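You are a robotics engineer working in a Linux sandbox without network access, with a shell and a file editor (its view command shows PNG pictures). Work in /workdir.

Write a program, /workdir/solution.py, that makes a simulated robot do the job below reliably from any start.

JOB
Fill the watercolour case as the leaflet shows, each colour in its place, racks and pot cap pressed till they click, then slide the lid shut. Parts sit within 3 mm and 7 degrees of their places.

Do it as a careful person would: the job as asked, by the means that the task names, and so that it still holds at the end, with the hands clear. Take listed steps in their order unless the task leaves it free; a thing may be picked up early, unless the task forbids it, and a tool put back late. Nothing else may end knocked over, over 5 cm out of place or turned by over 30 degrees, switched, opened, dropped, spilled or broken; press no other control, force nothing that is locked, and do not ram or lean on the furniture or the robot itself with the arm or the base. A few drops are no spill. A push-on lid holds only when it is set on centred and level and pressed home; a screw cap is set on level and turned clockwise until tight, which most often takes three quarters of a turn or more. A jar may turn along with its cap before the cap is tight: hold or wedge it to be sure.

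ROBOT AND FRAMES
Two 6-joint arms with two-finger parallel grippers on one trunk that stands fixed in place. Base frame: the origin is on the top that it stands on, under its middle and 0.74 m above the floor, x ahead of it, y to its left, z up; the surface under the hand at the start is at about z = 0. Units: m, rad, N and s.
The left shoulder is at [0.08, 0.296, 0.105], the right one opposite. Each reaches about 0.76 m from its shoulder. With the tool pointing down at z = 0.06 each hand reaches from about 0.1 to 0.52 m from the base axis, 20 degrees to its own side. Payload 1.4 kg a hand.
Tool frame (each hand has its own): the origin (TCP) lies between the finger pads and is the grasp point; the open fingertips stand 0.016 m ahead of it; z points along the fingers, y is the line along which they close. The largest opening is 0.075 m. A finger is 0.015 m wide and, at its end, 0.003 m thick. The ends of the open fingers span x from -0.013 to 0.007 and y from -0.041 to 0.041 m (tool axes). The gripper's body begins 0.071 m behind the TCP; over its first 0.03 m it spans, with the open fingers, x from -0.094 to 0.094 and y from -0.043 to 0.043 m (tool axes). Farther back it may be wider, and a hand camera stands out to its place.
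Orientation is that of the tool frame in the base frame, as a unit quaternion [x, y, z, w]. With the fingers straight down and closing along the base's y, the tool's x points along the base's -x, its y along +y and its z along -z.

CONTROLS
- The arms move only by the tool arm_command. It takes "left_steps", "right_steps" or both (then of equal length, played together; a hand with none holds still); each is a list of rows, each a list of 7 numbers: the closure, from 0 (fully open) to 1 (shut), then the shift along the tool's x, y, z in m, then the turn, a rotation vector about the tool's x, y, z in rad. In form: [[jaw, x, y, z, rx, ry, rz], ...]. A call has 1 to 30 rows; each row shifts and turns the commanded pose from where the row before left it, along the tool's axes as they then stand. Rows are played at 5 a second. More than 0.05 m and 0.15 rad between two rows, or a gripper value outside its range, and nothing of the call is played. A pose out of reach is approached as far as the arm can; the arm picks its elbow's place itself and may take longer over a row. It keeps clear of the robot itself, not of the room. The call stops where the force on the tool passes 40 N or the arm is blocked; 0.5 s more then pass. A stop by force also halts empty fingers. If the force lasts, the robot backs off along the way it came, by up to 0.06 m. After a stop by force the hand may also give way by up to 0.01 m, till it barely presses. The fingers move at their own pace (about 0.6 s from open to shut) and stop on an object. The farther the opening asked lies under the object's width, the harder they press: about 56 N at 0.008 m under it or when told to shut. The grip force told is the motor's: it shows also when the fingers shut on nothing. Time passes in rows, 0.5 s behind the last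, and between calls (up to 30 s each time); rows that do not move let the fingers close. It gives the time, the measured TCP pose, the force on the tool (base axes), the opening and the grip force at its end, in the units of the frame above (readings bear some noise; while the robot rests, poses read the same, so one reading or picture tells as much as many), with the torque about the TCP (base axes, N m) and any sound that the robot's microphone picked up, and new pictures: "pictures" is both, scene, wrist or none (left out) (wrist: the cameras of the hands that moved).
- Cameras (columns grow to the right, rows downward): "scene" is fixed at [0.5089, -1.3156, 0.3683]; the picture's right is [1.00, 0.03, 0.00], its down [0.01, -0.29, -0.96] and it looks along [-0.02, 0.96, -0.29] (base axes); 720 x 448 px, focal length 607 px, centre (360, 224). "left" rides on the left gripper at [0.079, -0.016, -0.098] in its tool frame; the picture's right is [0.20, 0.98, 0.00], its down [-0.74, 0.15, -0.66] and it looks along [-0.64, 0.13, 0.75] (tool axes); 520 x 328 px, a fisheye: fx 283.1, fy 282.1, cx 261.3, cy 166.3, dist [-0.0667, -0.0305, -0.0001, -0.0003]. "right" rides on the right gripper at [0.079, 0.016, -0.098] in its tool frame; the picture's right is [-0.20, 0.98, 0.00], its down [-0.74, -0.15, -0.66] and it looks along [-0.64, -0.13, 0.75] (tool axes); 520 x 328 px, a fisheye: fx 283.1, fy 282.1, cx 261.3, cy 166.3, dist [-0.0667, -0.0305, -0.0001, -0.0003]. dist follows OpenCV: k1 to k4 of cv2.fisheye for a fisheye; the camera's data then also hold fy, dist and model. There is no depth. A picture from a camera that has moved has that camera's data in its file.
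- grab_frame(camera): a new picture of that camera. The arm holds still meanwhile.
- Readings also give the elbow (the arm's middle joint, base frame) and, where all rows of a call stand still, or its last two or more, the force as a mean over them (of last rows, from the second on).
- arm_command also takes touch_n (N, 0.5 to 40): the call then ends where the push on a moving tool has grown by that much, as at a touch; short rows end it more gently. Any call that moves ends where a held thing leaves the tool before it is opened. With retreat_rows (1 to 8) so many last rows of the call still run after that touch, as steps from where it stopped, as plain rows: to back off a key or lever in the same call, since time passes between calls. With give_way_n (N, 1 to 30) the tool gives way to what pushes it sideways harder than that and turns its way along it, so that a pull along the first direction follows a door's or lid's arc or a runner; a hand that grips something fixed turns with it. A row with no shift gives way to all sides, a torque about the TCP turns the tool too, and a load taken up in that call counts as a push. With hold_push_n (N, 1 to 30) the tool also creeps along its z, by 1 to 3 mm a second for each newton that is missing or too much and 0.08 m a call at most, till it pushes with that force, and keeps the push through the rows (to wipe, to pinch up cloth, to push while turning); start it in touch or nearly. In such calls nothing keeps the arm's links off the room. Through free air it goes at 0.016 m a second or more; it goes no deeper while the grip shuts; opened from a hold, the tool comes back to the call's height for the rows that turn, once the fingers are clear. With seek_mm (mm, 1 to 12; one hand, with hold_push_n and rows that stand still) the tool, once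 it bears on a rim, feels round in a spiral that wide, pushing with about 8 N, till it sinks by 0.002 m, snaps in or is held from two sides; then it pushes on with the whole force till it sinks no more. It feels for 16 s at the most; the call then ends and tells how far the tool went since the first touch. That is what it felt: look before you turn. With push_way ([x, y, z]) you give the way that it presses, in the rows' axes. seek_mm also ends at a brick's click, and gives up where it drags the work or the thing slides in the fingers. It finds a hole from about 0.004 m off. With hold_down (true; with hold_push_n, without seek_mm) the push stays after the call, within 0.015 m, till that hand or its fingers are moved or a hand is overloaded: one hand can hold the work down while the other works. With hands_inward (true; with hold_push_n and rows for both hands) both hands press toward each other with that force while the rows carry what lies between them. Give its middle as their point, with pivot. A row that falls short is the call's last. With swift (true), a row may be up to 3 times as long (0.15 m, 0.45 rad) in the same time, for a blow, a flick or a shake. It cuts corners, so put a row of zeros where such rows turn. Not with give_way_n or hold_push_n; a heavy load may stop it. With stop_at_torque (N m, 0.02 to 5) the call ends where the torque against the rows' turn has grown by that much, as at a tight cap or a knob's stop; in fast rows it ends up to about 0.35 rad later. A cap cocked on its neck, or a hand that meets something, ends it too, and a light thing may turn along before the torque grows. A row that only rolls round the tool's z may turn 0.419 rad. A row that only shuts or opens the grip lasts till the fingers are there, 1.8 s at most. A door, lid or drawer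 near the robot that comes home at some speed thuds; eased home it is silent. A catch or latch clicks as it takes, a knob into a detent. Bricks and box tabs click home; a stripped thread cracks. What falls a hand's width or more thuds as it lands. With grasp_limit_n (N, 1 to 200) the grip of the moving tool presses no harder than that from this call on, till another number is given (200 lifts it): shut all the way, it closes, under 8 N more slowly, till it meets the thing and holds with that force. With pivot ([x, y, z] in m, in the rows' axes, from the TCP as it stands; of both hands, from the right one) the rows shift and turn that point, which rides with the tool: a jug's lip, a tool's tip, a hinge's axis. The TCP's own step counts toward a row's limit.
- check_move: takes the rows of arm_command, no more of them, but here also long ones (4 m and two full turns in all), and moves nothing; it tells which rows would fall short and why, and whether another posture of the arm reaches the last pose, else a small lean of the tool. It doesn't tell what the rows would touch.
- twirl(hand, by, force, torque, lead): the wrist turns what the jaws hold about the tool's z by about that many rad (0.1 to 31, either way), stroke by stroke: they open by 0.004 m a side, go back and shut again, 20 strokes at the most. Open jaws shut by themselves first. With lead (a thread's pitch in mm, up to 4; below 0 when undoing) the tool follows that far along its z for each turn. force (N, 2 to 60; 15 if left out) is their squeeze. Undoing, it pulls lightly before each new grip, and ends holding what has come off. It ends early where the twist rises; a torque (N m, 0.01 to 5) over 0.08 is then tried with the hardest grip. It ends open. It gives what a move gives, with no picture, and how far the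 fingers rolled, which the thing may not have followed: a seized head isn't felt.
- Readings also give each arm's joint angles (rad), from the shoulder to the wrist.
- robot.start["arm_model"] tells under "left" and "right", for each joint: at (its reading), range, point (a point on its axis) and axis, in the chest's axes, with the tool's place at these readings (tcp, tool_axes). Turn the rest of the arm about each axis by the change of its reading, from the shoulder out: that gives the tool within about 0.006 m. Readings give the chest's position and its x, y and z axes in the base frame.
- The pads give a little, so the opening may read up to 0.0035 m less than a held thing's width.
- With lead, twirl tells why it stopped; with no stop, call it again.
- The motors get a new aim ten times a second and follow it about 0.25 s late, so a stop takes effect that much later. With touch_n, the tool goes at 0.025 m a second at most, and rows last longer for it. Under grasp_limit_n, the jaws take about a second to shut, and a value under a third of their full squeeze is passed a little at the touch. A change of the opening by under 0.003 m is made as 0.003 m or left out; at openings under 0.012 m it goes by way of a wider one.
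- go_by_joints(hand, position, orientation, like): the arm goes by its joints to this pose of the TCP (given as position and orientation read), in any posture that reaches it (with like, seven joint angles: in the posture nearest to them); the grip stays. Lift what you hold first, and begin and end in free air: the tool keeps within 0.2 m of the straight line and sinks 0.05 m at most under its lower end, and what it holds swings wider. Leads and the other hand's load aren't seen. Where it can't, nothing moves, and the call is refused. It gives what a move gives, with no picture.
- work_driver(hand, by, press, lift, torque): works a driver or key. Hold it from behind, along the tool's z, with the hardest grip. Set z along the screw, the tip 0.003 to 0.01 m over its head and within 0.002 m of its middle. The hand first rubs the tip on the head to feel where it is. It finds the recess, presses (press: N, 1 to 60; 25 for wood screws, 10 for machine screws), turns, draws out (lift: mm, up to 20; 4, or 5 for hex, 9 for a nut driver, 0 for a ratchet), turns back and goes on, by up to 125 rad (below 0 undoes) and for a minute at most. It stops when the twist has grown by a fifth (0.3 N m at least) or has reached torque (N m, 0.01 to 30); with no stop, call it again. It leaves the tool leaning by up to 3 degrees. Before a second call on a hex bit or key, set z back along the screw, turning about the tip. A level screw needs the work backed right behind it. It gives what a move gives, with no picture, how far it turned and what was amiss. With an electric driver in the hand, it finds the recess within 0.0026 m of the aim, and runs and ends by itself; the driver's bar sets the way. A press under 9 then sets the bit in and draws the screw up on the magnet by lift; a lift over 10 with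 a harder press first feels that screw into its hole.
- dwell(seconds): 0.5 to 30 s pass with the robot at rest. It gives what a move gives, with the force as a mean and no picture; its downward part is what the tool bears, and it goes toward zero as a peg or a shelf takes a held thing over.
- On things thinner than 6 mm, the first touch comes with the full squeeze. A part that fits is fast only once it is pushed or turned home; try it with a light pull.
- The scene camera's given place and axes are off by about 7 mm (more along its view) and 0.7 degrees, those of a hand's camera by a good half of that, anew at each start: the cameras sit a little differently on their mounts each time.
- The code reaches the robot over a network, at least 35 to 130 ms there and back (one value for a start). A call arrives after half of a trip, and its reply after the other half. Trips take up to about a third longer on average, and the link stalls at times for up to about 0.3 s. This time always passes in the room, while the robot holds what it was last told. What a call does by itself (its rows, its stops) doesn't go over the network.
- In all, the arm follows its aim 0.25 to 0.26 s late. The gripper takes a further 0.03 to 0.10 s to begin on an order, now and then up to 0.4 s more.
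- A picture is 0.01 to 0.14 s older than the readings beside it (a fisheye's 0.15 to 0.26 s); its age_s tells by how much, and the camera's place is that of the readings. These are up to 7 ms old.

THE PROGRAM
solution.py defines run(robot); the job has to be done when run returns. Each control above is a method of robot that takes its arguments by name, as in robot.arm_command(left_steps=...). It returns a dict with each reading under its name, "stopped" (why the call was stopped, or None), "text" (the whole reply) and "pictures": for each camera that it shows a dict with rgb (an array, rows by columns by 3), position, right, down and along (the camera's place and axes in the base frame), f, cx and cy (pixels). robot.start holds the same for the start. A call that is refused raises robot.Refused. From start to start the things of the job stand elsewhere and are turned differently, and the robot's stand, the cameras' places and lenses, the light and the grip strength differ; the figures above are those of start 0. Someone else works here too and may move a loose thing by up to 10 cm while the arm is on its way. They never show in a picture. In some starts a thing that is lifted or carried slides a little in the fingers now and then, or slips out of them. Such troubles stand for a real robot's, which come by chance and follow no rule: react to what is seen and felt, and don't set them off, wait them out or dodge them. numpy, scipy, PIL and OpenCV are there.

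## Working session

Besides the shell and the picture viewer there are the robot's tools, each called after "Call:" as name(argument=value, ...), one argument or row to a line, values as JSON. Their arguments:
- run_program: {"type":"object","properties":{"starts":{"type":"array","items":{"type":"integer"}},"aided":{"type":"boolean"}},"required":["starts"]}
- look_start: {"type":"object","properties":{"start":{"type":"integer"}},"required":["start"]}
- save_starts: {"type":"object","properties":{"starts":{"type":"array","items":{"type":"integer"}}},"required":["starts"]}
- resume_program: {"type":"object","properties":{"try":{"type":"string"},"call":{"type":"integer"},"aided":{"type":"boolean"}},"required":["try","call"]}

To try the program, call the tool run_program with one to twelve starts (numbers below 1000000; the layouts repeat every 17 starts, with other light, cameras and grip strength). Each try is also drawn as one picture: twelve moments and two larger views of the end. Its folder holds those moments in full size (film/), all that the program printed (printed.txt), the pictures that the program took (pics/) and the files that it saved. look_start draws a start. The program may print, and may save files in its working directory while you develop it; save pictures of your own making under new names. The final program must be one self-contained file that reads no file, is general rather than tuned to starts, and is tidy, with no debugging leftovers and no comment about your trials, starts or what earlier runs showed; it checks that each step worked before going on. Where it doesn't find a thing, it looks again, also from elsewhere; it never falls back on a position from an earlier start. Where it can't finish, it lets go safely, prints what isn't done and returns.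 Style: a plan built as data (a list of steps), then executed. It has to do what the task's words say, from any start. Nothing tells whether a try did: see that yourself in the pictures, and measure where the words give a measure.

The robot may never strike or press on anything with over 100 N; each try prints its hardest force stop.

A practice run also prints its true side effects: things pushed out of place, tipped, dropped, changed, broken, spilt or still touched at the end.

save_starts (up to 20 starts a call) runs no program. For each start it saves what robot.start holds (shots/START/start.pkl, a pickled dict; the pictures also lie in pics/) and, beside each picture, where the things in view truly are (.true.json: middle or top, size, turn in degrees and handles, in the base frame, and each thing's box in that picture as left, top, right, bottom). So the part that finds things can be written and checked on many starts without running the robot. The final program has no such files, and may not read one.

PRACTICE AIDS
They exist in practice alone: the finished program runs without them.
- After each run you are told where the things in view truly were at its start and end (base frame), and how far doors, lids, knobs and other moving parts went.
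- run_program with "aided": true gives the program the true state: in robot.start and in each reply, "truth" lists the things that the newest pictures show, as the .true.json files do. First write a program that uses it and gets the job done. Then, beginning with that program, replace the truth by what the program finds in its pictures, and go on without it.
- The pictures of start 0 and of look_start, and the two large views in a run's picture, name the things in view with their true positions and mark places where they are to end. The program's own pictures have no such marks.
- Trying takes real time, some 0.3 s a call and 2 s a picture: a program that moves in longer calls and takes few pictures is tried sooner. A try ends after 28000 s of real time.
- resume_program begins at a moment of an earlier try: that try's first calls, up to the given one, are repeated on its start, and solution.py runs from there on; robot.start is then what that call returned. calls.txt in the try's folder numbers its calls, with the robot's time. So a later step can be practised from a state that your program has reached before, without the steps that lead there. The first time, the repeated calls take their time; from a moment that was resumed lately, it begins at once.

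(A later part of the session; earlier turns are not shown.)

View /workdir/pics/a.png

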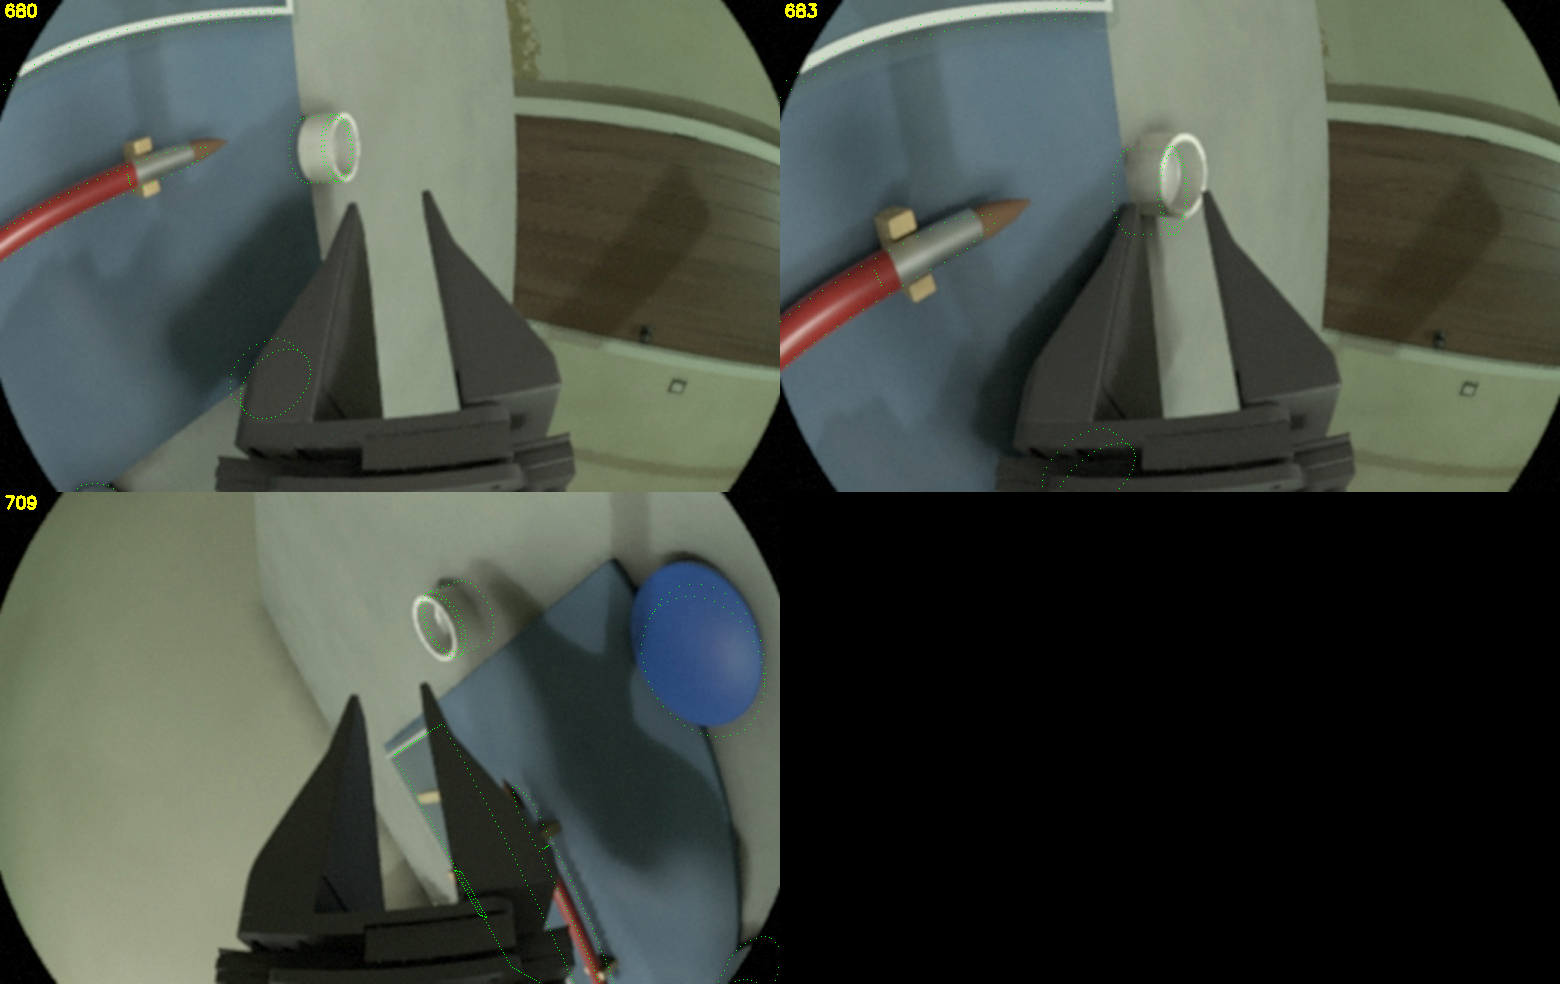

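```bash
cd /workdir && grep -l "w 2 c" runs/05[34]*/notes.txt; W=140 ./nn.sh 054_start32 635 672 | grep -v "^[0-9]* case" | head -30; f=$(grep -l "656 == outer well" runs/05[34]*/notes.txt | cut -d/ -f2); echo $f; W=140 ./nn.sh $f 656 690 | grep -v "^[0-9]* case" | head -24; sed -n 205,234p src/a_geometry.py
```

```text
runs/054_start32/notes.txt
runs/054_start33/notes.txt
635 SITS well 0.93 [-0.1 0.4 -0.4 | -0.0 -0.1 0.0] T(-0.4 0.6 0.1 y-40 t0)
635 STEP outer well s14 657s
635 == outer well right False cost 2.8 r 0.67 tilt 39>0 w 2 c 2.0
638 spot well None ['0.87', '0.88'] [2.6 2.8 1.8 | 2.1 -1.3 0.7] tilt 16
639 feel: seen -1.9 felt [3.2 5.4] [ 1.4 -1.5  4.8]
640 spot well None ['0.51'] [-0.1 -6.7 0.5 | -0.3 3.7 1.6] tilt 14
640 miss [-6.7 -2.5 12.5 | 5.8 -2.5 2.4]
640 TROUBLE outer well the right arm can't reach t8 663s
656 search 7 views; found [('brush', np.float64(0.78)), ('cap', np.float64(0.62)), ('well', np.float64(0.79)), ('pot', np.float64(0.65))] 18
656 STEP outer well None
656 == outer well right False cost 3.2 r 0.69 tilt 39>0 w 2 c 2.0
659 spot well None ['0.92'] [-1.4 -1.2 2.3 | -0.1 0.2 0.0] tilt 15
660 feel: seen -0.5 felt [19.8 19.8] [-1.9  0.5  5. ]
662 spot well None ['0.24'] [3.2 -3.2 2.3 | 0.8 -2.5 -0.7] tilt 17
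662 miss [-0.3 1.2 -4.5 | 0.4 -1.6 -1.9]
663 miss [1.7 0.8 -1.3 | 0.0 -0.1 -0.2]
664 miss [1.4 1.2 -1.0 | -0.3 0.3 -0.0]
665 gap 2.5 23.0 [ 2.8  5.6 -2.6]
670 held ['0.23', '0.22', '0.91'] 74 [1.9 -0.7 7.9 | 0.3 -0.5 0.0] gap 2.5
672 put [-1.0 0.0 -0.8 | -0.0 0.3 0.0]
054_start32
656 search 7 views; found [('brush', np.float64(0.78)), ('cap', np.float64(0.62)), ('well', np.float64(0.79)), ('pot', np.float64(0.65))] 18
656 STEP outer well None
656 == outer well right False cost 3.2 r 0.69 tilt 39>0 w 2 c 2.0
659 spot well None ['0.92'] [-1.4 -1.2 2.3 | -0.1 0.2 0.0] tilt 15
660 feel: seen -0.5 felt [19.8 19.8] [-1.9  0.5  5. ]
662 spot well None ['0.24'] [3.2 -3.2 2.3 | 0.8 -2.5 -0.7] tilt 17
662 miss [-0.3 1.2 -4.5 | 0.4 -1.6 -1.9]
663 miss [1.7 0.8 -1.3 | 0.0 -0.1 -0.2]
664 miss [1.4 1.2 -1.0 | -0.3 0.3 -0.0]
665 gap 2.5 23.0 [ 2.8  5.6 -2.6]
670 held ['0.23', '0.22', '0.91'] 74 [1.9 -0.7 7.9 | 0.3 -0.5 0.0] gap 2.5
672 put [-1.0 0.0 -0.8 | -0.0 0.3 0.0]
676 spot well None ['0.90'] [-0.6 -0.4 -0.1 | 0.1 -0.2 -0.0] tilt 0
676 == outer well right True cost 0.0 r 0.32 tilt 0>0 w 32 c 0.0
679 spot well None ['0.89'] [0.0 0.1 -0.6 | 0.1 -0.1 0.0] tilt 0
680 feel: seen -0.7 felt [1.9 1.9] [ 1.1  1.  12. ]
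681 spot well None ['0.79'] [0.0 0.1 -0.2 | 0.0 -0.2 -0.0] tilt 0
681 miss [1.5 0.7 9.7 | -0.2 0.8 -0.2]
682 miss [0.0 0.6 0.7 | -0.1 0.1 0.1]
683 gap 31.0 16.3 [-0.8 -0.3 -0.7]
687 held ['0.62', '0.62', '0.62'] 67 [-1.8 -0.1 -0.1 | -0.1 0.4 0.0] gap 31.0
687 sweeps [-0.9  3.7]
688 down [-2.5 -1.0 -0.4 | -0.2 0.3 -0.2] T(-0.9 -0.8 5.1 y75 t1)
690 open T(1.0 -0.1 0.1 y74 t0)
    """As columns, the nudges of a point that turns about an axis of each frame give."""
    return np.array([[*np.cross(F[:3, axis], point - F[:3, 3]), *F[:3, axis]] for F, axis in zip(frames, axes)]).T


def jacobian(root, q, point):
    return twists(links(root, q), JOINT_AXES, point)


# The robot as balls (x, y, z, radius). The hand's are in the tool frame, a finger's y from its pad.
FINGER_BALLS = MM * np.array([
    [4.5, 1.3, 14, 2], [-3, 1.3, 14, 2], [4.5, 2, 6, 2.5], [-8, 2, 6, 2.5], [4, 2.5, -2, 3],
    [-11, 2.5, -2, 3], [3, 3.5, -11, 4], [-14, 3.5, -11, 4], [2, 5.5, -21, 6], [-18, 5.5, -21, 6],
    [0, 8, -32, 8], [-22, 8, -32, 8], [-3, 11, -45, 11], [-27, 11, -45, 11],
    [-3, 12, -60, 12], [-45, 11, -50, 11], [-65, 12, -61, 12], [-83, 12, -66, 11]])
BODY_BALLS = MM * np.array(
    [[x, y, -80, 12] for x in (0, -28, -56, -83) for y in (-33, 0, 33)]
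    + [[-44, 0, z, 36] for z in (-112, -140, -170)] + [[x, 0, -108, 10] for x in (5, 30, 55)])
CAMERA_BALL = MM * np.array([87, 0, -107, 21])
HAND_OUTLINE = MM * np.array([[0, 0, -20, 55], [-45, 0, -80, 65], [-44, 0, -150, 42], [20, 0, -95, 50], [85, 0, -107, 40]])
UPPER_BALLS = np.array([[0, 0, z, 0.04 if z else 0.048] for z in np.linspace(0, UPPER_ARM, 7)]
                       + [[0, y, UPPER_ARM, 0.04] for y in (-0.03, 0.03)])
FORE_BALLS = np.array([[x, 0, FOREARM[1], 0.038] for x in np.linspace(0.03, FOREARM[0], 6)]
                      + [[FOREARM[0], y, FOREARM[1], 0.038] for y in (-0.03, 0.03)])
MOTOR_BALLS = np.array([[0.035, 0, -WRIST, 0.038], [0.072, 0, -WRIST, 0.04]])
PILLAR_BALLS = np.array([[0, 0, -0.09, 0.038], [0, 0, -0.06, 0.038]])
MAST_BALLS = np.array([[0, 0, 0.01, 0.056], [0, 0, 0.04, 0.057], [0, 0, 0.08, 0.041]]
                      + [[0.004 - 0.31 * s, 0, 0.07 + 0.95 * s, 0.027] for s in np.arange(0.03, 0.75, 0.035)])
FOOT = MM * np.array([39, 103, 59])     # the box round an arm's foot that the controller keeps the hand out of
```

```bash
cd /workdir && a=$(grep "STEP brush" runs/054_start32/notes.txt | head -1 | cut -d' ' -f1); W=170 ./nn.sh 054_start32 $a $((a+48)) | grep -v "^[0-9]* case" | tail -n +3 | head -34; grep -h "SITS brush" runs/05[34]*/notes.txt; grep -n "def brush_wire" -B3 -A22 src/*.py | cut -d- -f3- | cut -c1-170
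```

```text
778 == brush right True cost 1.6 r 0.61 tilt 37>23 w 9 c 0.5
781 spot brush None ['0.79', '0.79'] [0.3 0.9 -0.1 | -0.4 -0.0 -0.5] tilt 30
782 feel: seen 0.0 felt [2.8 2.8] [-0.9 -0.9  4.6]
783 spot brush None ['0.48'] [-4.0 2.1 -0.1 | 0.9 0.8 -0.0] tilt 30
783 miss [-9.6 1.2 7.9 | -1.2 -2.1 -0.6]
784 miss [-1.9 -0.5 1.2 | -0.1 -0.3 -0.2]
785 miss [-0.7 -0.5 0.4 | -0.1 -0.1 -0.0]
786 gap 7.2 39.1 [ 0.1 -0.1  0.9]
790 held ['0.67', '0.69', '0.69'] 21 [-0.8 0.6 0.3 | 0.0 -0.2 0.1] gap 7.6
793 lay [-957.2 1324.7 3222.7 | -54.9 66.9 179.1] T(8.6 0.2 0.0 y0 t16) [ 1.2 -0.1  5.2]
801 SITS brush 0.56 [-0.7 1.5 2.1 | -0.0 -0.2 -0.1] T(7.7 -0.1 0.0 y0 t11)
801 STEP fetch the lid s18 839s
801 == slide case right 6
805 miss [-0.5 1.0 -0.6 | -0.1 -0.0 -0.0]
806 gap 10.1 53.7 [-1.   0.1 -0.5]
807 slid [18.8 18.1 -0.5 | 3.9 -3.8 3.3] [-3.6 -2.7 -3.3]
811 == drag board gain 2.3 [-0.  0.  6.] [-96.   0.   0.] tilt 36
817   >> stopped in row 30 (right hand): the arm was blocked (hand on something outside)
817 TROUBLE fetch the lid the right arm was held up: stopped in row 30 (right hand): the arm was blocked (hand on something outside); the commanded pose is now the measur
961 SITS brush 0.55 [-1.6 0.8 3.3 | -0.1 2.8 -2.4] apart 0.65 T(-0.1 -1.2 0.0 y0 t34)
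672 SITS brush 0.57 [-0.1 0.1 -1.8 | 2.5 3.8 0.4] apart 0.60 T(0.1 -0.8 0.0 y0 t11)
506 SITS brush 0.54 [-10.6 4.9 13.5 | -2.1 2.4 -1.2] apart 0.66 T(-0.0 -0.8 0.0 y0 t37)
565 SITS brush 0.68 [-1.7 0.9 2.7 | -3.2 -4.7 1.6] T(0.3 -1.7 0.0 y0 t4)
591 SITS brush 0.42 [0.6 1.9 8.1 | -0.3 12.8 -4.2] T(-0.2 0.3 0.0 y1 t10)
672 SITS brush 0.69 [-1.5 0.4 1.8 | 2.1 -0.8 0.3] T(-0.2 0.3 0.0 y0 t132)
801 SITS brush 0.56 [-0.7 1.5 2.1 | -0.0 -0.2 -0.1] T(7.7 -0.1 0.0 y0 t11)
BRUSH_RADIUS, BRUSH_BUTT, BRUSH_NECK, BRUSH_FERRULE, BRUSH_TIP = 4.0, -78, 41, 64.5, 79


src/b_vision.py:302:def brush_wire(eye, up=UP):
    """The outline of the handle, ferrule and hair; the origin lies on the axis, x runs to the tip."""
    side = BRUSH_RADIUS * unit(np.cross(eye, (1, 0, 0)))
    top = BRUSH_RADIUS * unit(eye * (0, 1, 1))
    butt, neck, end, tip = np.outer([BRUSH_BUTT + BRUSH_RADIUS, BRUSH_NECK, BRUSH_FERRULE, BRUSH_TIP - 3], (1, 0, 0))
    away = BRUSH_RADIUS * unit(np.cross(eye - MM * butt, side))
    return np.vstack([edge(butt - side, neck - side, PAINTED), edge(neck + side, butt + side, PAINTED),
                      edge(neck + top - 0.5 * side, neck + top + 0.5 * side, PAINTED, 0.7),
                      edge(butt + away + 0.25 * side, butt + away - 0.25 * side, PAINTED, 0.6),
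                      edge(neck - side, end - side), edge(end + side, neck + side),
                      edge(end - side, tip - 0.2 * side, ANY, 2.5), edge(tip + 0.2 * side, end + side, ANY, 2.5)])


LID, LID_BAND, HANDLE = (123.5, 68.5, 3.6), (119.3, 61.2), (21.4, 7, 21)


def lid_wire(eye, up=UP):
    """The clear lid shows by its handle and a white band, which from afar is a mere line."""
    band = [loop(rectangle(*LID_BAND, LID[2]), LINE)]
    if norm(eye) < 0.22:
        band = [loop(rectangle(*np.add(LID_BAND, 1.65 * side), LID[2])[::side], BRIGHT) for side in (1, -1)]
    return np.vstack(band + [loop(rectangle(*HANDLE), ANY, 2)])
```

```bash
cd /workdir && sed -n '/^class Fit\|^@dataclass/,$p' src/b_vision.py | sed -n '1,135p'
```

```text
@dataclass
class Fit:
    T: np.ndarray
    score: float        # share of the visible samples that lie on an edge
    count: int          # visible samples
    info: np.ndarray    # what the picture alone tells about a nudge of T


def edge_strength(view, pixels, normals, looks, reach, blocked, paint):
    """Edges of the right look across each sample: their offsets in pixels and strengths, 0 to 1."""
    coarse = max(1.0, reach / 8)
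    steps = np.arange(-reach - 2.5 * coarse, reach + 2.6 * coarse, 0.5 * coarse)
    line = pixels[:, None] + steps[:, None] * normals[:, None]
    along = normals[:, None, ::-1] * (1.3, -1.3)
    profile = sum(sample(view.tone, line + k * along, cv2.INTER_CUBIC) for k in (-1, 0, 1)) / 3
    profile = np.maximum(profile, 1)
    change = profile[:, 5:-3] - profile[:, 3:-5]
    grey = profile.mean(2)
    inner, outer = profile[:, 8:], profile[:, :-8]
    size, rise = norm(change) / np.sqrt(3), change.mean(2)
    strength, trust = size.copy(), np.ones_like(size)
    for look in np.unique(looks):
        rows = looks == look
        if look in (BRIGHT, DARK):
            strength[rows] = rise[rows] * (1 if look == BRIGHT else -1)
        elif look == LINE:
            ridge = grey[rows, 4:-4] - 0.5 * (grey[rows, 8:] + grey[rows, :-8])
            sides = grey[rows, 4:-4] - np.maximum(grey[rows, 8:], grey[rows, :-8])
            strength[rows], trust[rows] = ridge, ramp(sides / np.maximum(ridge, 0.01), -0.3, 0.3)
        elif look == PAINTED and paint is not None:
            like = likeness(inner[rows], paint)
            trust[rows] = like * np.maximum(ramp(like - likeness(outer[rows], paint), 0.05, 0.4), 0.3)
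        elif look == ON_WHITE:
            strength[rows] = 0.7 * (profile[rows, 3:-5].min(2) - profile[rows, 5:-3].min(2))
        elif look in (WARM, COOL):
            mask = ramp((1 if look == WARM else -1) * warmth(profile[rows]), 0.1, 0.35)
            strength[rows] = 2 * (mask[:, 5:-3] - mask[:, 3:-5])
    free = view.sees(line, blocked)
    free = free[:, 2:-6] & free[:, 6:-2]
    before, here, after = strength[:, :-2], strength[:, 1:-1], strength[:, 2:]
    peak = (here > before) & (here >= after) & (here > 0.06) & free[:, 1:-1]
    offsets = steps[5:-5] + 0.25 * coarse * (before - after) / np.minimum(before - 2 * here + after, -1e-9)
    here = np.maximum(here, 0)
    return np.where(peak, offsets, 0), peak * trust[:, 1:-1] * here ** 2 / (here ** 2 + 0.2 ** 2)


def fit(view, wire_of, T, spread, reaches=(8, 5, 3, 2), paint=None, blocked=None, hidden=None, start=None):
    """The pose near T at which a wire lies on the picture's edges.

    spread holds the doubt in T as six deviations or as a covariance, both for a nudge.
    """
    blocked = view.blocked if blocked is None else blocked
    prior = np.diag(1 / np.square(spread)) if np.ndim(spread) == 1 else np.linalg.inv(spread)
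    now = T if start is None else start
    for reach in np.repeat(reaches, 2):
        wire = wire_of(apply(inv(now), view.eye), now[2, :3])
        points = apply(now, wire[:, :3])
        pixels = view.project(points)
        shown = view.sees(pixels, blocked)
        if hidden is not None:
            shown &= ~hidden(points, view.eye)
        if shown.sum() < 6:
            return Fit(now, 0.0, 0, np.zeros((6, 6)))
        wire, points, pixels = wire[shown], points[shown], pixels[shown]
        slopes = np.stack([view.project(points + 1e-5 * e) - pixels for e in np.eye(3)], 2) / 1e-5
        tangents = unit(np.einsum("nij,nj->ni", slopes, wire[:, 3:6] @ now[:3, :3].T))
        normals = tangents[:, ::-1] * (1, -1)
        across = np.einsum("ni,nij->nj", normals, slopes)
        J = np.c_[across, np.cross(points - now[:3, 3], across)]
        offsets, strengths = edge_strength(view, pixels, normals, wire[:, 6], reach + 1, blocked, paint)
        step, rows, moved = np.zeros(6), np.arange(len(J)), between(T, now)
        for _ in range(5):
            misses = offsets - (J @ step)[:, None]
            weights = strengths * np.exp(-0.5 * (misses / (reach / 2.5)) ** 2)
            best = weights.argmax(1)
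            weight = weights[rows, best] / (0.3 + 0.1 * reach) ** 2
            info = J.T @ (J * weight[:, None])
            step = np.linalg.solve(info + prior, J.T @ (weight * offsets[rows, best]) - prior @ moved)
        now = nudge(now, step)
    return Fit(now, float(weights[rows, best].mean()), len(J), info)
```

```bash
cd /workdir && python t86.py 054_start30 t0 8 | cut -c1-260; python t86.py 054_start31 t6 12 | cut -c1-260; grep -h TROUBLE runs/054_start30/notes.txt | cut -c1-100 | head -3; python t24.py 2 13
```

```text
None [481. 281.  10.] [-1.   -0.01 -0.03] leaflet [-62. 154.  10.] case [-322.  -57.   10.] long axis az -178
  left r 0.42 az -2 23 [(30, -120, 1.0), (30, -112, 0.6), (30, -105, 0.3), (30, -97, 0.2), (30, -90, 0.1), (30, -82, 0.2), (30, -75, 0.3), (30, -67, 0.5), (30, -60, 0.8), (30, -52, 1.2), (30, 44, 1.8), (30, 37, 3.2), (30, 52, 1.2), (30, 45, 2.0)]
  right r 0.72 az 54 0 []
  move None 3.0s
None [533. 519.  10.] [-1.    0.01  0.02] leaflet [ -8. 391.  10.] case [-468. -252.   10.] long axis az 99
  left r 0.52 az 24 5 [(30, -135, 1.1), (30, -127, 0.8), (30, -120, 0.5), (30, -112, 0.3), (30, -105, 0.6)]
  right r 0.95 az 59 0 []
  move None 3.0s
None [ 205. -128.    7.] [ 0. -0. -1.] leaflet [-334.  144.    7.] case [-94.  93.   7.] long axis az 120
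  right r 0.23 az 49 4 [(20, -165, 0.7), (20, -157, 0.6), (20, -150, 0.8), (20, -142, 1.3)]
  move None 1.1s
261 TROUBLE blue pan the blue pan is out of reach t0 359s
283 TROUBLE blue pan the blue pan is out of reach t1 379s
305 TROUBLE blue pan the blue pan is out of reach t2 403s
```

View /workdir/pics/a.png

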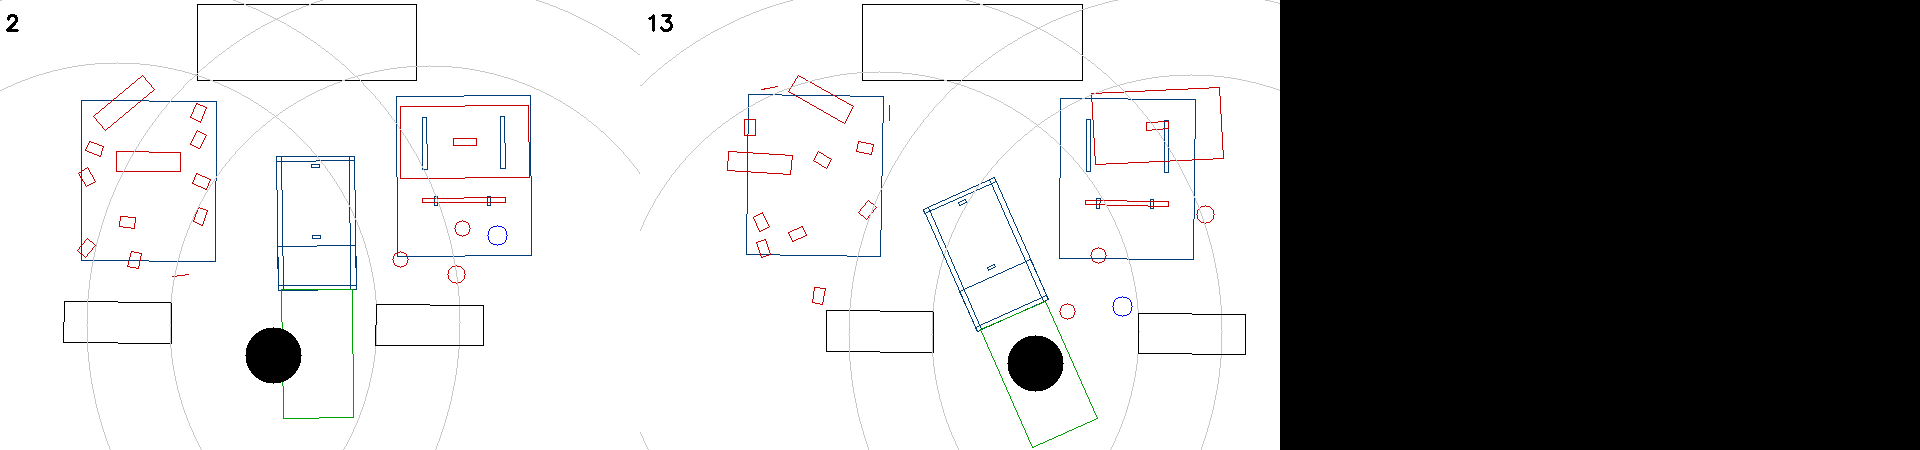

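```bash
cd /workdir && cat > t92.py <<'E'
from dl import *
w=loadck('054_start30','t0');room=w.room;G=GRASPS['pan']
sw=np.array([int(np.round(np.arctan2(-g.shut[0,2]-g.shut[1,2],-g.shut[2,2])/DEG)) for g in G]);wd=np.array([int(round(g.width/MM)) for g in G])
p=[p for p in room.parts if p.kind is PAN_KIND and p.colour is None][0];arm=w.hands[0] if w.hands[0].name=='left' else w.hands[1]
c,_=grasp_costs(room,arm,p,p.T,room.boxes([p]),True);print('here',sorted({(wd[i],sw[i]) for i in np.flatnonzero(np.isfinite(c))}).__repr__().replace('np.int64',''))
for pl in free_places(room,p,[arm]):
    T=room.settled(p.kind,pl@p.kind.rests[0]);c,_=grasp_costs(room,arm,p,T,room.boxes([p]),False);ok=np.isfinite(c)&(wd==30)
    print(np.round(T[:3,3]/MM),'r %.2f'%norm(T[:2,3]-arm.root[:2]),int(wrap(yaw_of(T)-heading(T[:3,3]-arm.root))/DEG),sw[ok].min(),sw[ok].max(),len(set(sw[ok])))
E
python t92.py
```

```text
here [((30), (-120)), ((30), (-113)), ((30), (-105)), ((30), (-98)), ((30), (-90)), ((30), (-82)), ((30), (-75)), ((30), (-68)), ((30), (-60)), ((30), (-53)), ((30), (45)), ((30), (52)), ((30), (60)), ((30), (68)), ((30), (75)), ((30), (82)), ((30), (90)), ((30), (97)), ((30), (105)), ((30), (112)), ((30), (120))]
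[364. 263.   0.] r 0.31 0 -45 15 9
[484. 264.   0.] r 0.43 0 -45 -8 6
[393. 414.   6.] r 0.35 0 -45 7 8
[364. 263.   0.] r 0.31 45 -38 15 8
[484. 264.   0.] r 0.43 45 -45 0 7
[363. 413.   6.] r 0.32 45 -45 15 9
[364. 263.   0.] r 0.31 90 -38 37 11
[484. 264.   0.] r 0.43 90 -38 30 10
[363. 413.   6.] r 0.32 90 -45 37 12
[364. 263.   0.] r 0.31 135 -45 30 11
[483. 324.   6.] r 0.42 135 -45 0 7
[393. 414.   6.] r 0.35 135 -45 37 10
```

```bash
cd /workdir && W=230 ./nn.sh 054_start27 0 70 | head -24; python t85.py 054_start27 1 8; grep -n "pop" runs/054_start*/notes.txt runs/053_start*/notes.txt | cut -c1-140
```

```text
0 STEP look over the bench s0 0s
5   >> the left forearm leant on something, up to 16 N | stopped in row 30 (left hand): the arm was blocked
5 TROUBLE look over the bench the left arm was held up: stopped in row 30 (left hand): the arm was blocked t0 4s
5 STEP look over the bench None
48 STEP warm rack s1 149s
48 == warm rack right True cost 0.0 r 0.31 tilt 1>0 w 37 c 0.0
49 TROUBLE warm rack the right arm has no free way t1 157s
57 search 2 views; found [] 17
57 STEP warm rack None
57 == warm rack right True cost 0.0 r 0.31 tilt 1>0 w 37 c 0.0
60 spot rack None ['0.92'] [0.6 0.6 0.1 | 0.3 0.2 0.3] tilt 1
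61 feel: seen 0.5 felt [1.9 1.9] [-1.1  1.   9.2]
62 spot rack None ['0.87'] [0.8 0.2 -0.9 | -0.1 0.2 -0.0] tilt 1
62 miss [-1.9 3.3 2.9 | -0.2 0.1 -0.2]
63 miss [-0.9 0.1 -0.3 | 0.1 -0.0 -0.3]
64 gap 36.1 50.8 [-0.8 -0.1 -1.3]
68 held ['0.77', '0.77', '0.77'] 203 [-0.2 0.1 0.7 | -0.1 -0.4 -0.2] gap 35.9
68 case 0.80 n 317 [2.1 -0.2 -1.9 | 0.1 0.4 0.1]
2 go_ l pad [299 242 110] t0 F [ 0 -1  0] g75.0  
2 go_ r pad [ 192 -626  104] t1 F [0 0 0] g75.0  
3 go_ r pad [ 192 -626  104] t1 F [ 0  0 -1] g75.0  
4 go_ l pad [299 242 110] t0 F [0 0 0] g75.0  
5 arm l pad [201 417 175] t23 F [-1  0  0] g75.0  stopped in row 30 (left hand): the arm w
7 go_ l pad [201 417 175] t23 F [ 0 -1 -1] g75.0  
8 go_ r pad [ 192 -626  104] t1 F [ 0 -1  0] g75.0  
runs/054_start28/notes.txt:325:468   >> heard: pop
runs/054_start29/notes.txt:67:135   >> heard: pop
runs/053_start7/notes.txt:639:955   >> heard: pop
```

```bash
cd /workdir && W=150 ./nn.sh 054_start29 112 140 | grep -v "^[0-9]* case"| head -24; echo; W=150 ./nn.sh 054_start28 455 472 | grep -v "^[0-9]* case" | head; echo;  W=150 ./nn.sh 053_start7 940 960 | grep -v "^[0-9]* case" | head -12; cat > t93.py <<'E'
from dl import *
w=loadck('054_start27','t0');w1=loadck('054_start27','s1');r=w.room
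print('bench0',mm(between(np.eye(4),r.bench)),'wall',r.wall,'final',mm(between(r.bench,w1.room.bench)))
a=w.arms[0];b=placed(inv(w1.room.bench),a.balls());k=(b[:,0]+b[:,3]).argmax();print(np.round(b[k]/MM),k,len(b),np.round(a.q,2),np.round(r.parked(a),2))
b=placed(inv(r.bench),a.balls());print(np.round((b[:,0]+b[:,3]).max()/MM))
b=placed(inv(w1.room.leaflet),a.balls());print(np.round(b[np.argsort(-b[:,0]-b[:,3])[:4]]/MM), w1.room.high_gap(a.balls()), r.high_gap(a.balls()))
E
python t93.py
```

```text
113 press 6 [-1.1 0.8 0.7 | 0.1 0.1 0.1] [ 1.1 -1.4  9.3] None
114 press 12 [-1.4 0.9 -0.5 | 0.2 0.2 0.1] [ 0.9 -0.5 14.6] None
115   >> heard: snap
115 press 17 [-1.0 0.7 -1.3 | 0.1 0.1 0.1] [-0.2  0.2 19.4] snap
117 PRESSED 
117 STEP yellow pan s3 189s
117 == yellow pan right True cost 0.0 r 0.18 tilt 1>0 w 30 c 0.0
120 spot pan yellow ['0.55', '0.75'] [0.1 -0.1 8.8 | 12.8 -12.5 0.1] tilt 19
120   colour yellow 2.3 [14.4 13.7  8.9]
120 == yellow pan right True cost 0.2 r 0.18 tilt 19>0 w 30 c 0.0
123 spot pan yellow ['0.68', '0.50'] [1.1 0.1 -0.9 | 3.4 -2.1 -0.2] tilt 23
123   colour yellow 1.6 [15.8 14.6  9.3]
124 feel: seen 8.0 felt [4.6 4.6] [-1.3 -1.8 10.7]
125 spot pan yellow ['0.73'] [-0.0 1.3 -0.2 | -2.2 3.0 0.1] tilt 19
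125 miss [8.8 -2.7 2.4 | 0.8 -3.3 -0.4]
126 miss [-0.1 -0.3 0.4 | -0.1 -0.1 -0.1]
127 gap 29.0 50.1 [ 0.5 -0.7  0.3]
131 held ['0.74', '0.76', '0.75'] 62 [-0.8 -0.4 -0.3 | -0.1 -1.4 0.4] gap 29.0
131 ways 3 8.2
135   >> heard: pop
136 held ['0.78', '0.77', '0.78'] 46 [0.1 -0.1 -0.1 | 0.0 0.0 0.2] gap 29.0
136 OFF [-0.5 -1.1 4.8 | 0.9 0.9 0.2] [-4.7  4.7  1.8] T(0.8 -1.7 5.0 y0 t3)
138 held ['0.62', '0.66', '0.66'] 62 [0.3 -0.0 0.1 | 0.4 0.5 -0.3] gap 29.0
138 ways 6 3.8

456 spot pan blue ['0.83'] [-1.4 0.2 -1.7 | -0.0 0.0 -1.1] tilt 1
456   colour blue 0.2 [ 7.5  9.3 14.9]
457 feel: seen -1.8 felt [-0.2 -0.2] [ 0.2 -2.1  9.8]
458 spot pan blue ['0.70'] [-1.1 0.5 -0.3 | 0.0 -0.1 0.6] tilt 0
458 miss [-0.2 -1.3 6.9 | 0.2 0.2 0.7]
459 miss [0.1 0.6 0.4 | -0.0 0.1 0.3]
460 gap 29.0 53.7 [0.3 0.6 0.2]
464 held ['0.65', '0.63', '0.66'] 62 [-1.9 0.4 -0.3 | -0.1 -0.3 0.3] gap 29.0
464 ways 0 8.1
468   >> heard: pop

943 spot pan blue ['0.77'] [-7.7 7.8 1.0 | 0.0 -0.0 1.1] tilt 0
943   colour blue 3.6 [ 9.7 10.5 15.8]
944 feel: seen 2.7 felt [7.5 7.5] [ 3.5 -0.6 11.3]
945 spot pan blue ['0.80'] [0.8 2.1 -0.0 | -0.1 0.1 -0.3] tilt 0
945 miss [-5.4 -2.9 5.8 | 0.0 0.1 -0.0]
946 miss [-0.9 -0.2 -0.5 | -0.3 0.1 0.2]
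947 gap 29.2 30.3 [-0.4 -0.1 -1.5]
951 held 0.66 n 46 [-0.5 -0.1 0.0 | -0.2 -0.7 0.0] gap 29.2
951 ways 0 8.0
955   >> heard: pop
956 held 0.68 n 46 [-0.8 -0.0 0.5 | 0.0 -1.5 -0.2] gap 29.2
956 OFF [0.2 2.2 6.2 | 1.5 2.9 -1.1] [-2.7 -5.7  3.9] T(1.8 2.8 7.0 y-2 t2)
bench0 [538.8 -120.0 0.0 | 0.0 0.0 44.0] wall 0.21257433567165568 final [-3.1 -1.4 0.0 | 0.0 0.0 2.0]
[189. 613. 385.  40.] 20 76 [ 0.7  -0.53  1.97  1.29  0.02  0.11] [ 2.1  -0.15  1.7   1.3   0.    0.  ]
204.0
[[189. 661. 385.  40.]
 [200. 617. 282.  11.]
 [199. 715. 279.  11.]
 [194. 633. 294.  12.]] -0.05923795863009151 0.008086884889039005
```

```bash
cd /workdir && cat > t94.py <<'E'
from dl import *
w=loadck('054_start27','s1');a=w.arms[0];r=w.room
print(JOINT_LOW,JOINT_HIGH)
def ext(q):
    u,f,t=arm_balls(a.root*(0,0,1),q);b=np.concatenate([u,f,placed(t,hand_balls(1,.075))],-2);return (norm(b[...,:2])*(b[...,0]>0)+b[...,3]).max(-1),(-b[...,0]+b[...,3]).max(-1),t[...,2,3]
print(ext(FOLDED),a.self_gap(FOLDED,.075),ext(UPRIGHT))
q=np.c_[(*combinations([0.],np.arange(-1.5,-.3,.1),np.arange(1.2,3.1,.1),np.arange(0,3.1,.2),[0.],[0.,1.57]),)]
a.errors*=0;ok=(a.slack(q)>.1)&(a.self_gap(q,.075)>.03);q=q[ok];e,b,z=ext(q)
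for lim in (.22,.25,.28,.32):
    k=np.where(b<lim,e,9).argmin();print(lim,np.round(q[k],2),'%.3f %.3f z%.2f'%(e[k],b[k],z[k]))
import glob
for f in sorted(glob.glob('runs/054_start*/ck_s1.pkl')):
    w=loadck(f.split('/')[1],'s1');print(f[14:16],[int(apply(inv(w.room.leaflet),x.root)[0]/MM) for x in w.arms],np.round(w.room.parked(w.arms[0]),1)[:3],np.round(w.room.parked(w.arms[1]),1)[:3],end=' | ')
E
python t94.py
```

```text
[-2.58  -1.53   0.25  -1.535 -1.53  -2.055] [2.58  2.05  3.05  1.535 1.53  2.055]
(np.float64(0.21170343906248656), np.float64(0.19995263264616023), array(0.1705)) 0.023835278288335447 (np.float64(0.3544817196023474), np.float64(0.0594516669730302), array(0.1885))
0.22 [ 0.   -0.6   1.2   0.    0.    1.57] 0.154 0.200 z0.76
0.25 [ 0.   -0.8   1.3   0.    0.    1.57] 0.073 0.246 z0.74
0.28 [ 0.  -1.   1.5  0.   0.   0. ] 0.068 0.278 z0.68
0.32 [ 0.  -1.4  1.9  0.   0.   0. ] 0.068 0.316 z0.58
19 [-464, -474] [ 1.5 -0.2  1.7] [-1.5 -0.2  1.7] | 22 [-22, -461] [ 2.4 -0.2  1.7] [-1.5 -0.2  1.7] | 23 [-62, -479] [ 2.1 -0.2  1.7] [-1.5 -0.2  1.7] | 25 [-481, -450] [ 1.5 -0.2  1.7] [-1.5 -0.2  1.7] | 27 [-27, -458] [ 2.4 -0.2  1.7] [-1.5 -0.2  1.7] | 28 [-460, -460] [ 1.5 -0.2  1.7] [-1.5 -0.2  1.7] | 29 [-44, -461] [ 2.1 -0.2  1.7] [-1.5 -0.2  1.7] | 30 [-483, -488] [ 1.5 -0.2  1.7] [-1.5 -0.2  1.7] | 31 [-476, -481] [ 1.5 -0.2  1.7] [-1.5 -0.2  1.7] | 32 [-44, -461] [ 2.1 -0.2  1.7] [-1.5 -0.2  1.7] | 33 [-41, -465] [ 2.4 -0.2  1.7] [-1.5 -0.2  1.7] | 
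```

```bash
cd /workdir && cat > t94.py <<'E'
from dl import *
w=loadck('054_start27','s1');a=w.arms[0];r=w.room
def ext(q):
    u,f,t=arm_balls(a.root*(0,0,1),q);b=np.concatenate([u,f,placed(t,hand_balls(1,.075))],-2);return (norm(b[...,:2])*(b[...,0]>0)+b[...,3]).max(-1),(-b[...,0]+b[...,3]).max(-1),t[...,2,3]
q=np.c_[(*combinations([0.],np.arange(-1.5,-.3,.05),np.arange(1.2,3.1,.05),np.arange(0.8,1.5,.1),[0.],[0.,.8,1.57,-.8,-1.57]),)]
a.errors*=0;ok=(a.slack(q)>.05)&(a.self_gap(q,.075)>.02);q=q[ok];e,b,z=ext(q)
for lim in (.21,.23,.25,.27,.3):
    k=np.where(b<lim,e,9).argmin();s=np.array([0,.07,1.74,1.35,0,.19]);P=np.linspace(s,q[k],8);Y=q[k]+np.outer(np.arange(0,2.5,.1),np.eye(6)[0]);u,f,t=arm_balls(a.root,Y)
    print(lim,np.round(q[k],2),'%.3f %.3f z%.2f'%(e[k],b[k],z[k]),np.round(ext(P)[0],2),'mast %.3f'%ball_gap(np.concatenate([u,f],-2),MAST_BALLS).min())
print(ext(np.array([0,-.75,2.15,1.2,0,1.57])))
E
python t94.py
```

```text
0.21 [ 0.  -0.7  1.5  1.4  0.   0. ] 0.172 0.208 z0.34 [0.4  0.38 0.35 0.32 0.28 0.24 0.21 0.17] mast 0.101
0.23 [ 0.  -0.7  1.2  1.4  0.   0. ] 0.149 0.226 z0.43 [0.4  0.38 0.35 0.31 0.27 0.22 0.19 0.15] mast 0.082
0.25 [ 0.   -0.8   1.25  1.4   0.    0.  ] 0.125 0.248 z0.43 [0.4  0.38 0.34 0.29 0.25 0.21 0.17 0.12] mast 0.057
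0.27 [ 0.  -0.9  1.3  1.4  0.   0. ] 0.101 0.268 z0.42 [0.4  0.37 0.33 0.28 0.24 0.19 0.15 0.1 ] mast 0.035
0.3 [ 0.   -1.05  1.25  0.8   0.    0.  ] 0.068 0.300 z0.58 [0.4  0.37 0.33 0.29 0.26 0.21 0.13 0.07] mast -0.002
(np.float64(0.24248687616908998), np.float64(0.19995263264616023), array(0.1932))
```

```bash
cd /workdir
cat > t95.py <<'E'
from dl import *
w=loadck('054_start27','t1');r=w.room;a=w.hands[0];p=w.part_for(PLAN[1]);m=first_move(r,w.hands,p,r.case.T@PLAN[1].T,w.hands);g=inverse(a.root,hover(m.start@m.grasp.T))
def parts(q):
    u,f,t=arm_balls(a.root,q);h=placed(t,hand_balls(a.side,.075));wh=np.concatenate([h,f,u[3:]]);o=r.other(a)
    return np.round(np.array([r.low_gap(h[None],r.boxes())[0],r.high_gap(wh),ball_gap(wh,o.outline(o.q))-.025,2*a.self_gap(q,.075),.7*a.slack(q)])/MM)
print(np.round(a.q,2),parts(a.q),np.round(g,2),parts(g),np.round(a.tool[:3,3],2))
for h in (.005,.02,.045):print(parts(lifted(a,a.q,h)))
for s in (.03,.1,.2,.4,.7):print(s,parts(a.q+s*(g-a.q)))
E
python t95.py; grep -n "def levelled" -A10 src/a_geometry.py; grep -n "def level(" -A5 src/a_geometry.py;  grep -n "^def inverse" -A32 src/a_geometry.py; grep -n "CASE_WALLS" -A3 src/b_vision.py | head -12
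```

```text
[ 2.43  0.54  0.93  1.47 -0.04 -1.2 ] [155.  40. 290. 201.  56.] [0.82 0.16 1.83 1.14 0.01 1.43] [ 51. 124. 283. 342. 284.] [-0.28 -0.05  0.18]
[160.  38. 290. 197.  42.]
[173.  31. 292. 185.  -1.]
[195.  22. 295. 168. -73.]
0.03 [152.  25. 271. 176.  63.]
0.1 [147.  -7. 227. 128.  79.]
0.2 [139. -51. 171.  40. 102.]
0.4 [124.  -2.  53.  -5. 147.]
0.7 [ 95.  89. 111. 183. 216.]
113:def levelled(T):
114-    """T turned the short way so that one of its axes stands upright."""
115-    axis = np.abs(T[2, :3]).argmax()
116-    way = np.cross(T[:3, axis] * np.sign(T[2, axis]), UP)
117-    return nudge(T, np.r_[0, 0, 0, unit(way) * np.arcsin(norm(way))])
118-
119-
120-def wrap(angle, period=2 * np.pi):
121-    return (angle + period / 2) % period - period / 2
122-
123-
109:def level(T, z=0.0):
110-    return flat(*T[:2, 3], yaw_of(T), z)
111-
112-
113-def levelled(T):
114-    """T turned the short way so that one of its axes stands upright."""
187:def inverse(root, T):
188-    """Joint angles for a tool pose; not a number where it is too far away."""
189-    centre = apply(T, -TOOL) - root
190-    yaw = heading(centre)
191-    M = rot_z(-yaw) @ T @ DOWN
192-    pitch = np.arctan2(M[..., 0, 2], M[..., 2, 2])
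193-    r = norm(centre[..., :2]) - SHOULDER + WRIST * np.sin(pitch)
194-    z = centre[..., 2] + WRIST * np.cos(pitch)
195-    fore = np.hypot(*FOREARM)
196-    cosine = (r * r + z * z - UPPER_ARM ** 2 - fore ** 2) / (2 * UPPER_ARM * fore)
197-    bend = np.where(np.abs(cosine) <= 1, np.arccos(np.clip(cosine, -1, 1)), np.nan)
198-    shoulder = np.arctan2(r, z) - np.arctan2(fore * np.sin(bend), UPPER_ARM + fore * cosine)
199-    elbow = bend + np.arctan2(FOREARM[1], FOREARM[0])
200-    return np.stack([yaw, shoulder, elbow, pitch - shoulder - elbow + np.pi,
201-                     -np.arcsin(np.clip(M[..., 1, 2], -1, 1)), np.arctan2(M[..., 1, 0], M[..., 1, 1])], -1)
202-
203-
204-def twists(frames, axes, point):
205-    """As columns, the nudges of a point that turns about an axis of each frame give."""
206-    return np.array([[*np.cross(F[:3, axis], point - F[:3, 3]), *F[:3, axis]] for F, axis in zip(frames, axes)]).T
207-
208-
209-def jacobian(root, q, point):
210-    return twists(links(root, q), JOINT_AXES, point)
211-
212-
213-# The robot as balls (x, y, z, radius). The hand's are in the tool frame, a finger's y from its pad.
214-FINGER_BALLS = MM * np.array([
215-    [4.5, 1.3, 14, 2], [-3, 1.3, 14, 2], [4.5, 2, 6, 2.5], [-8, 2, 6, 2.5], [4, 2.5, -2, 3],
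216-    [-11, 2.5, -2, 3], [3, 3.5, -11, 4], [-14, 3.5, -11, 4], [2, 5.5, -21, 6], [-18, 5.5, -21, 6],
217-    [0, 8, -32, 8], [-22, 8, -32, 8], [-3, 11, -45, 11], [-27, 11, -45, 11],
218-    [-3, 12, -60, 12], [-45, 11, -50, 11], [-65, 12, -61, 12], [-83, 12, -66, 11]])
219-BODY_BALLS = MM * np.array(
159:CASE_WALLS = [((-CASE_LENGTH, INNER_WIDTH, 0), (CASE_LENGTH, CASE_WIDTH, CASE_HEIGHT)),
160-              ((-CASE_LENGTH, -CASE_WIDTH, 0), (CASE_LENGTH, -INNER_WIDTH, CASE_HEIGHT)),
161-              ((-CASE_LENGTH, -CASE_WIDTH, 0), (-INNER_LENGTH, CASE_WIDTH, CASE_HEIGHT)),
162-              ((INNER_LENGTH, -CASE_WIDTH, 0), (CASE_LENGTH, CASE_WIDTH, SILL)),
--
173:    return wire[~behind(wire[:, :3], eye, CASE_WALLS)]
174-
175-
176-def case_edges():
--
198:    return wire[~behind(wire[:, :3], eye, CASE_WALLS)]
199-
```

```bash
cd /workdir && cat > t96.py <<'E'
from dl import *
import re,glob
D=[]
for f in glob.glob('runs/05[34]*/notes.txt'):
    L=open(f).read().split('\n');seen=set()
    for i,l in enumerate(L):
        m=re.match(r'(\d+)   colour (\w+) ([\d.]+) \[(.*)\]',l)
        if m:
            known=L[i-1].split()[3];t=np.array(m[4].split(),float)
            if known!=m[2]: print(f[5:16],m[1],known,'->',m[2],m[3],t,L[i-1].split('[')[1][:22])
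            else: D.append((known,t,f[5:16]))
pickle.dump(D,open('tones.pkl','wb'))
for c in PAINTS:
    t=np.log([d[1] for d in D if d[0]==c]);w=np.log(PAINTS[c]);light=t.mean(1)-w.mean();hue=w-w.mean();off=t-w-light[:,None];pal=off@unit(hue);rest=off@np.cross(unit(hue),unit(np.ones(3)))
    k=np.polyfit(light,pal,1);print('%-7s n%d |hue| %.2f light %.2f+-%.2f [%.2f %.2f] sat %.3f+-%.3f slope %.2f res %.3f  side %.3f+-%.3f'%(c,len(t),norm(hue),light.mean(),light.std(),light.min(),light.max(),pal.mean(),pal.std(),k[0],np.std(pal-np.polyval(k,light)),rest.mean(),rest.std()))
E
python t96.py
```

```text
054_start23 371 pink -> red 6.2 [11.   8.3  9. ] '0.73'] 
054_start23 388 pink -> red 5.9 [11.2  8.4  9.1] '0.69'] 
054_start23 422 pink -> red 6.2 [11.4  8.5  9.3] '0.70'] 
054_start23 435 pink -> red 6.4 [11.5  8.6  9.4] '0.74'] 
054_start23 711 green -> black 7.3 [11.2 11.6 11.8] '0.44'] 
054_start19 641 None -> brown 6.3 [12.7 11.1 11. ] '0.44'] 
054_start31 307 blue -> black 0.5 [9.4 9.4 9.3] '0.58'] 
054_start33 617 None -> black 0.2 [8.8 8.8 8.7] '0.82'] 
054_start29 462 pink -> black 2.5 [10.3  9.8  9.9] '0.44', '0.36'] 
054_start28 646 black -> brown 6.8 [14.5 12.9 11.7] '0.46', '0.40'] 
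yellow  n36 |hue| 0.59 light -0.19+-0.15 [-0.58 0.12] sat 0.211+-0.199 slope -0.82 res 0.158  side -0.016+-0.018
orange  n39 |hue| 0.62 light -0.10+-0.12 [-0.51 0.07] sat 0.006+-0.095 slope -0.07 res 0.095  side 0.005+-0.029
red     n31 |hue| 0.47 light -0.07+-0.15 [-0.49 0.19] sat 0.038+-0.066 slope -0.31 res 0.047  side 0.002+-0.023
pink    n41 |hue| 0.19 light -0.10+-0.09 [-0.42 0.03] sat 0.011+-0.009 slope 0.02 res 0.009  side -0.015+-0.018
purple  n44 |hue| 0.28 light -0.08+-0.13 [-0.33 0.18] sat 0.008+-0.063 slope -0.17 res 0.059  side 0.007+-0.013
blue    n41 |hue| 0.47 light -0.08+-0.10 [-0.29 0.17] sat -0.045+-0.102 slope -0.30 res 0.097  side -0.004+-0.016
teal    n39 |hue| 0.49 light -0.10+-0.15 [-0.46 0.20] sat 0.019+-0.119 slope -0.38 res 0.105  side 0.014+-0.016
green   n24 |hue| 0.36 light -0.07+-0.08 [-0.21 0.12] sat -0.004+-0.078 slope -0.39 res 0.071  side 0.015+-0.015
brown   n18 |hue| 0.24 light -0.05+-0.13 [-0.23 0.26] sat 0.004+-0.063 slope -0.44 res 0.029  side 0.005+-0.022
black   n18 |hue| 0.01 light -0.14+-0.10 [-0.35 0.02] sat -0.007+-0.011 slope -0.03 res 0.011  side -0.005+-0.022
```

```bash
cd /workdir && mkdir -p bak/7 && cp src/*.py bak/7/ && head -30 src/a_geometry.py && grep -h "heard" runs/05[34]*/notes.txt | sed 's/.*heard: //' | sort | uniq -c; grep -c "left the tool" runs/05[34]*/notes.txt | grep -v ":0"; sed -n 159,166p src/b_vision.py; cat ed.py build.sh
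```

```text
"""Fill the watercolour case as its leaflet shows and slide the lid shut.

The hand cameras do the measuring: wire models of the case and its parts are fitted to the edges
in their pictures, which also calibrates the soft arms. The job is the list PLAN at the end.
Poses are 4 x 4 matrices in the base frame; a part's origin is the middle of its underside.
"""
from collections import Counter
from contextlib import suppress
from copy import copy
from dataclasses import dataclass
from functools import cache

import cv2
import numpy as np
from scipy.linalg import block_diag
from scipy.sparse import csr_matrix
from scipy.sparse.csgraph import dijkstra
from scipy.spatial.transform import Rotation

MM = 0.001
DEG = np.pi / 180
UP = np.array([0.0, 0.0, 1.0])


class Trouble(Exception):
    """A step did not work out."""


# ---------------------------------------------------------------- poses (most take stacks of them)

      3 pop
     38 snap
      2 snap | stops so far: 1
runs/054_start31/notes.txt:2
runs/054_start33/notes.txt:2
CASE_WALLS = [((-CASE_LENGTH, INNER_WIDTH, 0), (CASE_LENGTH, CASE_WIDTH, CASE_HEIGHT)),
              ((-CASE_LENGTH, -CASE_WIDTH, 0), (CASE_LENGTH, -INNER_WIDTH, CASE_HEIGHT)),
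              ((-CASE_LENGTH, -CASE_WIDTH, 0), (-INNER_LENGTH, CASE_WIDTH, CASE_HEIGHT)),
              ((INNER_LENGTH, -CASE_WIDTH, 0), (CASE_LENGTH, CASE_WIDTH, SILL)),
              ((-CASE_LENGTH, -CASE_WIDTH, 0), (CASE_LENGTH, CASE_WIDTH, FLOOR)),
              ((DECK_EDGE, -CASE_WIDTH, 0), (CASE_LENGTH, CASE_WIDTH, DECK))]
BOARD_SIZE, BOARD_HEIGHT = (154, 129.5), 6
LEAFLET_WIDTH, LEAFLET_TOP = 211.5, (146, 266)
def sub(path, old, new, count=1):
    path='src/'+path+'.py' if '.' not in path else path
    s=open(path).read(); assert old in s, (path, old); open(path,'w').write(s.replace(old,new,count))
def cut(path, a, b, new):
    path='src/'+path+'.py' if '.' not in path else path
    s=open(path).read(); i=s.index(a); j=s.index(b,i) if b else len(s); open(path,'w').write(s[:i]+new+s[j:])
#!/bin/bash
# build.sh [extra files]: lib.py = all of src; solution.py = src + extras
cd /workdir; cat src/*.py > lib.py; cat src/*.py "$@" > solution.py
```

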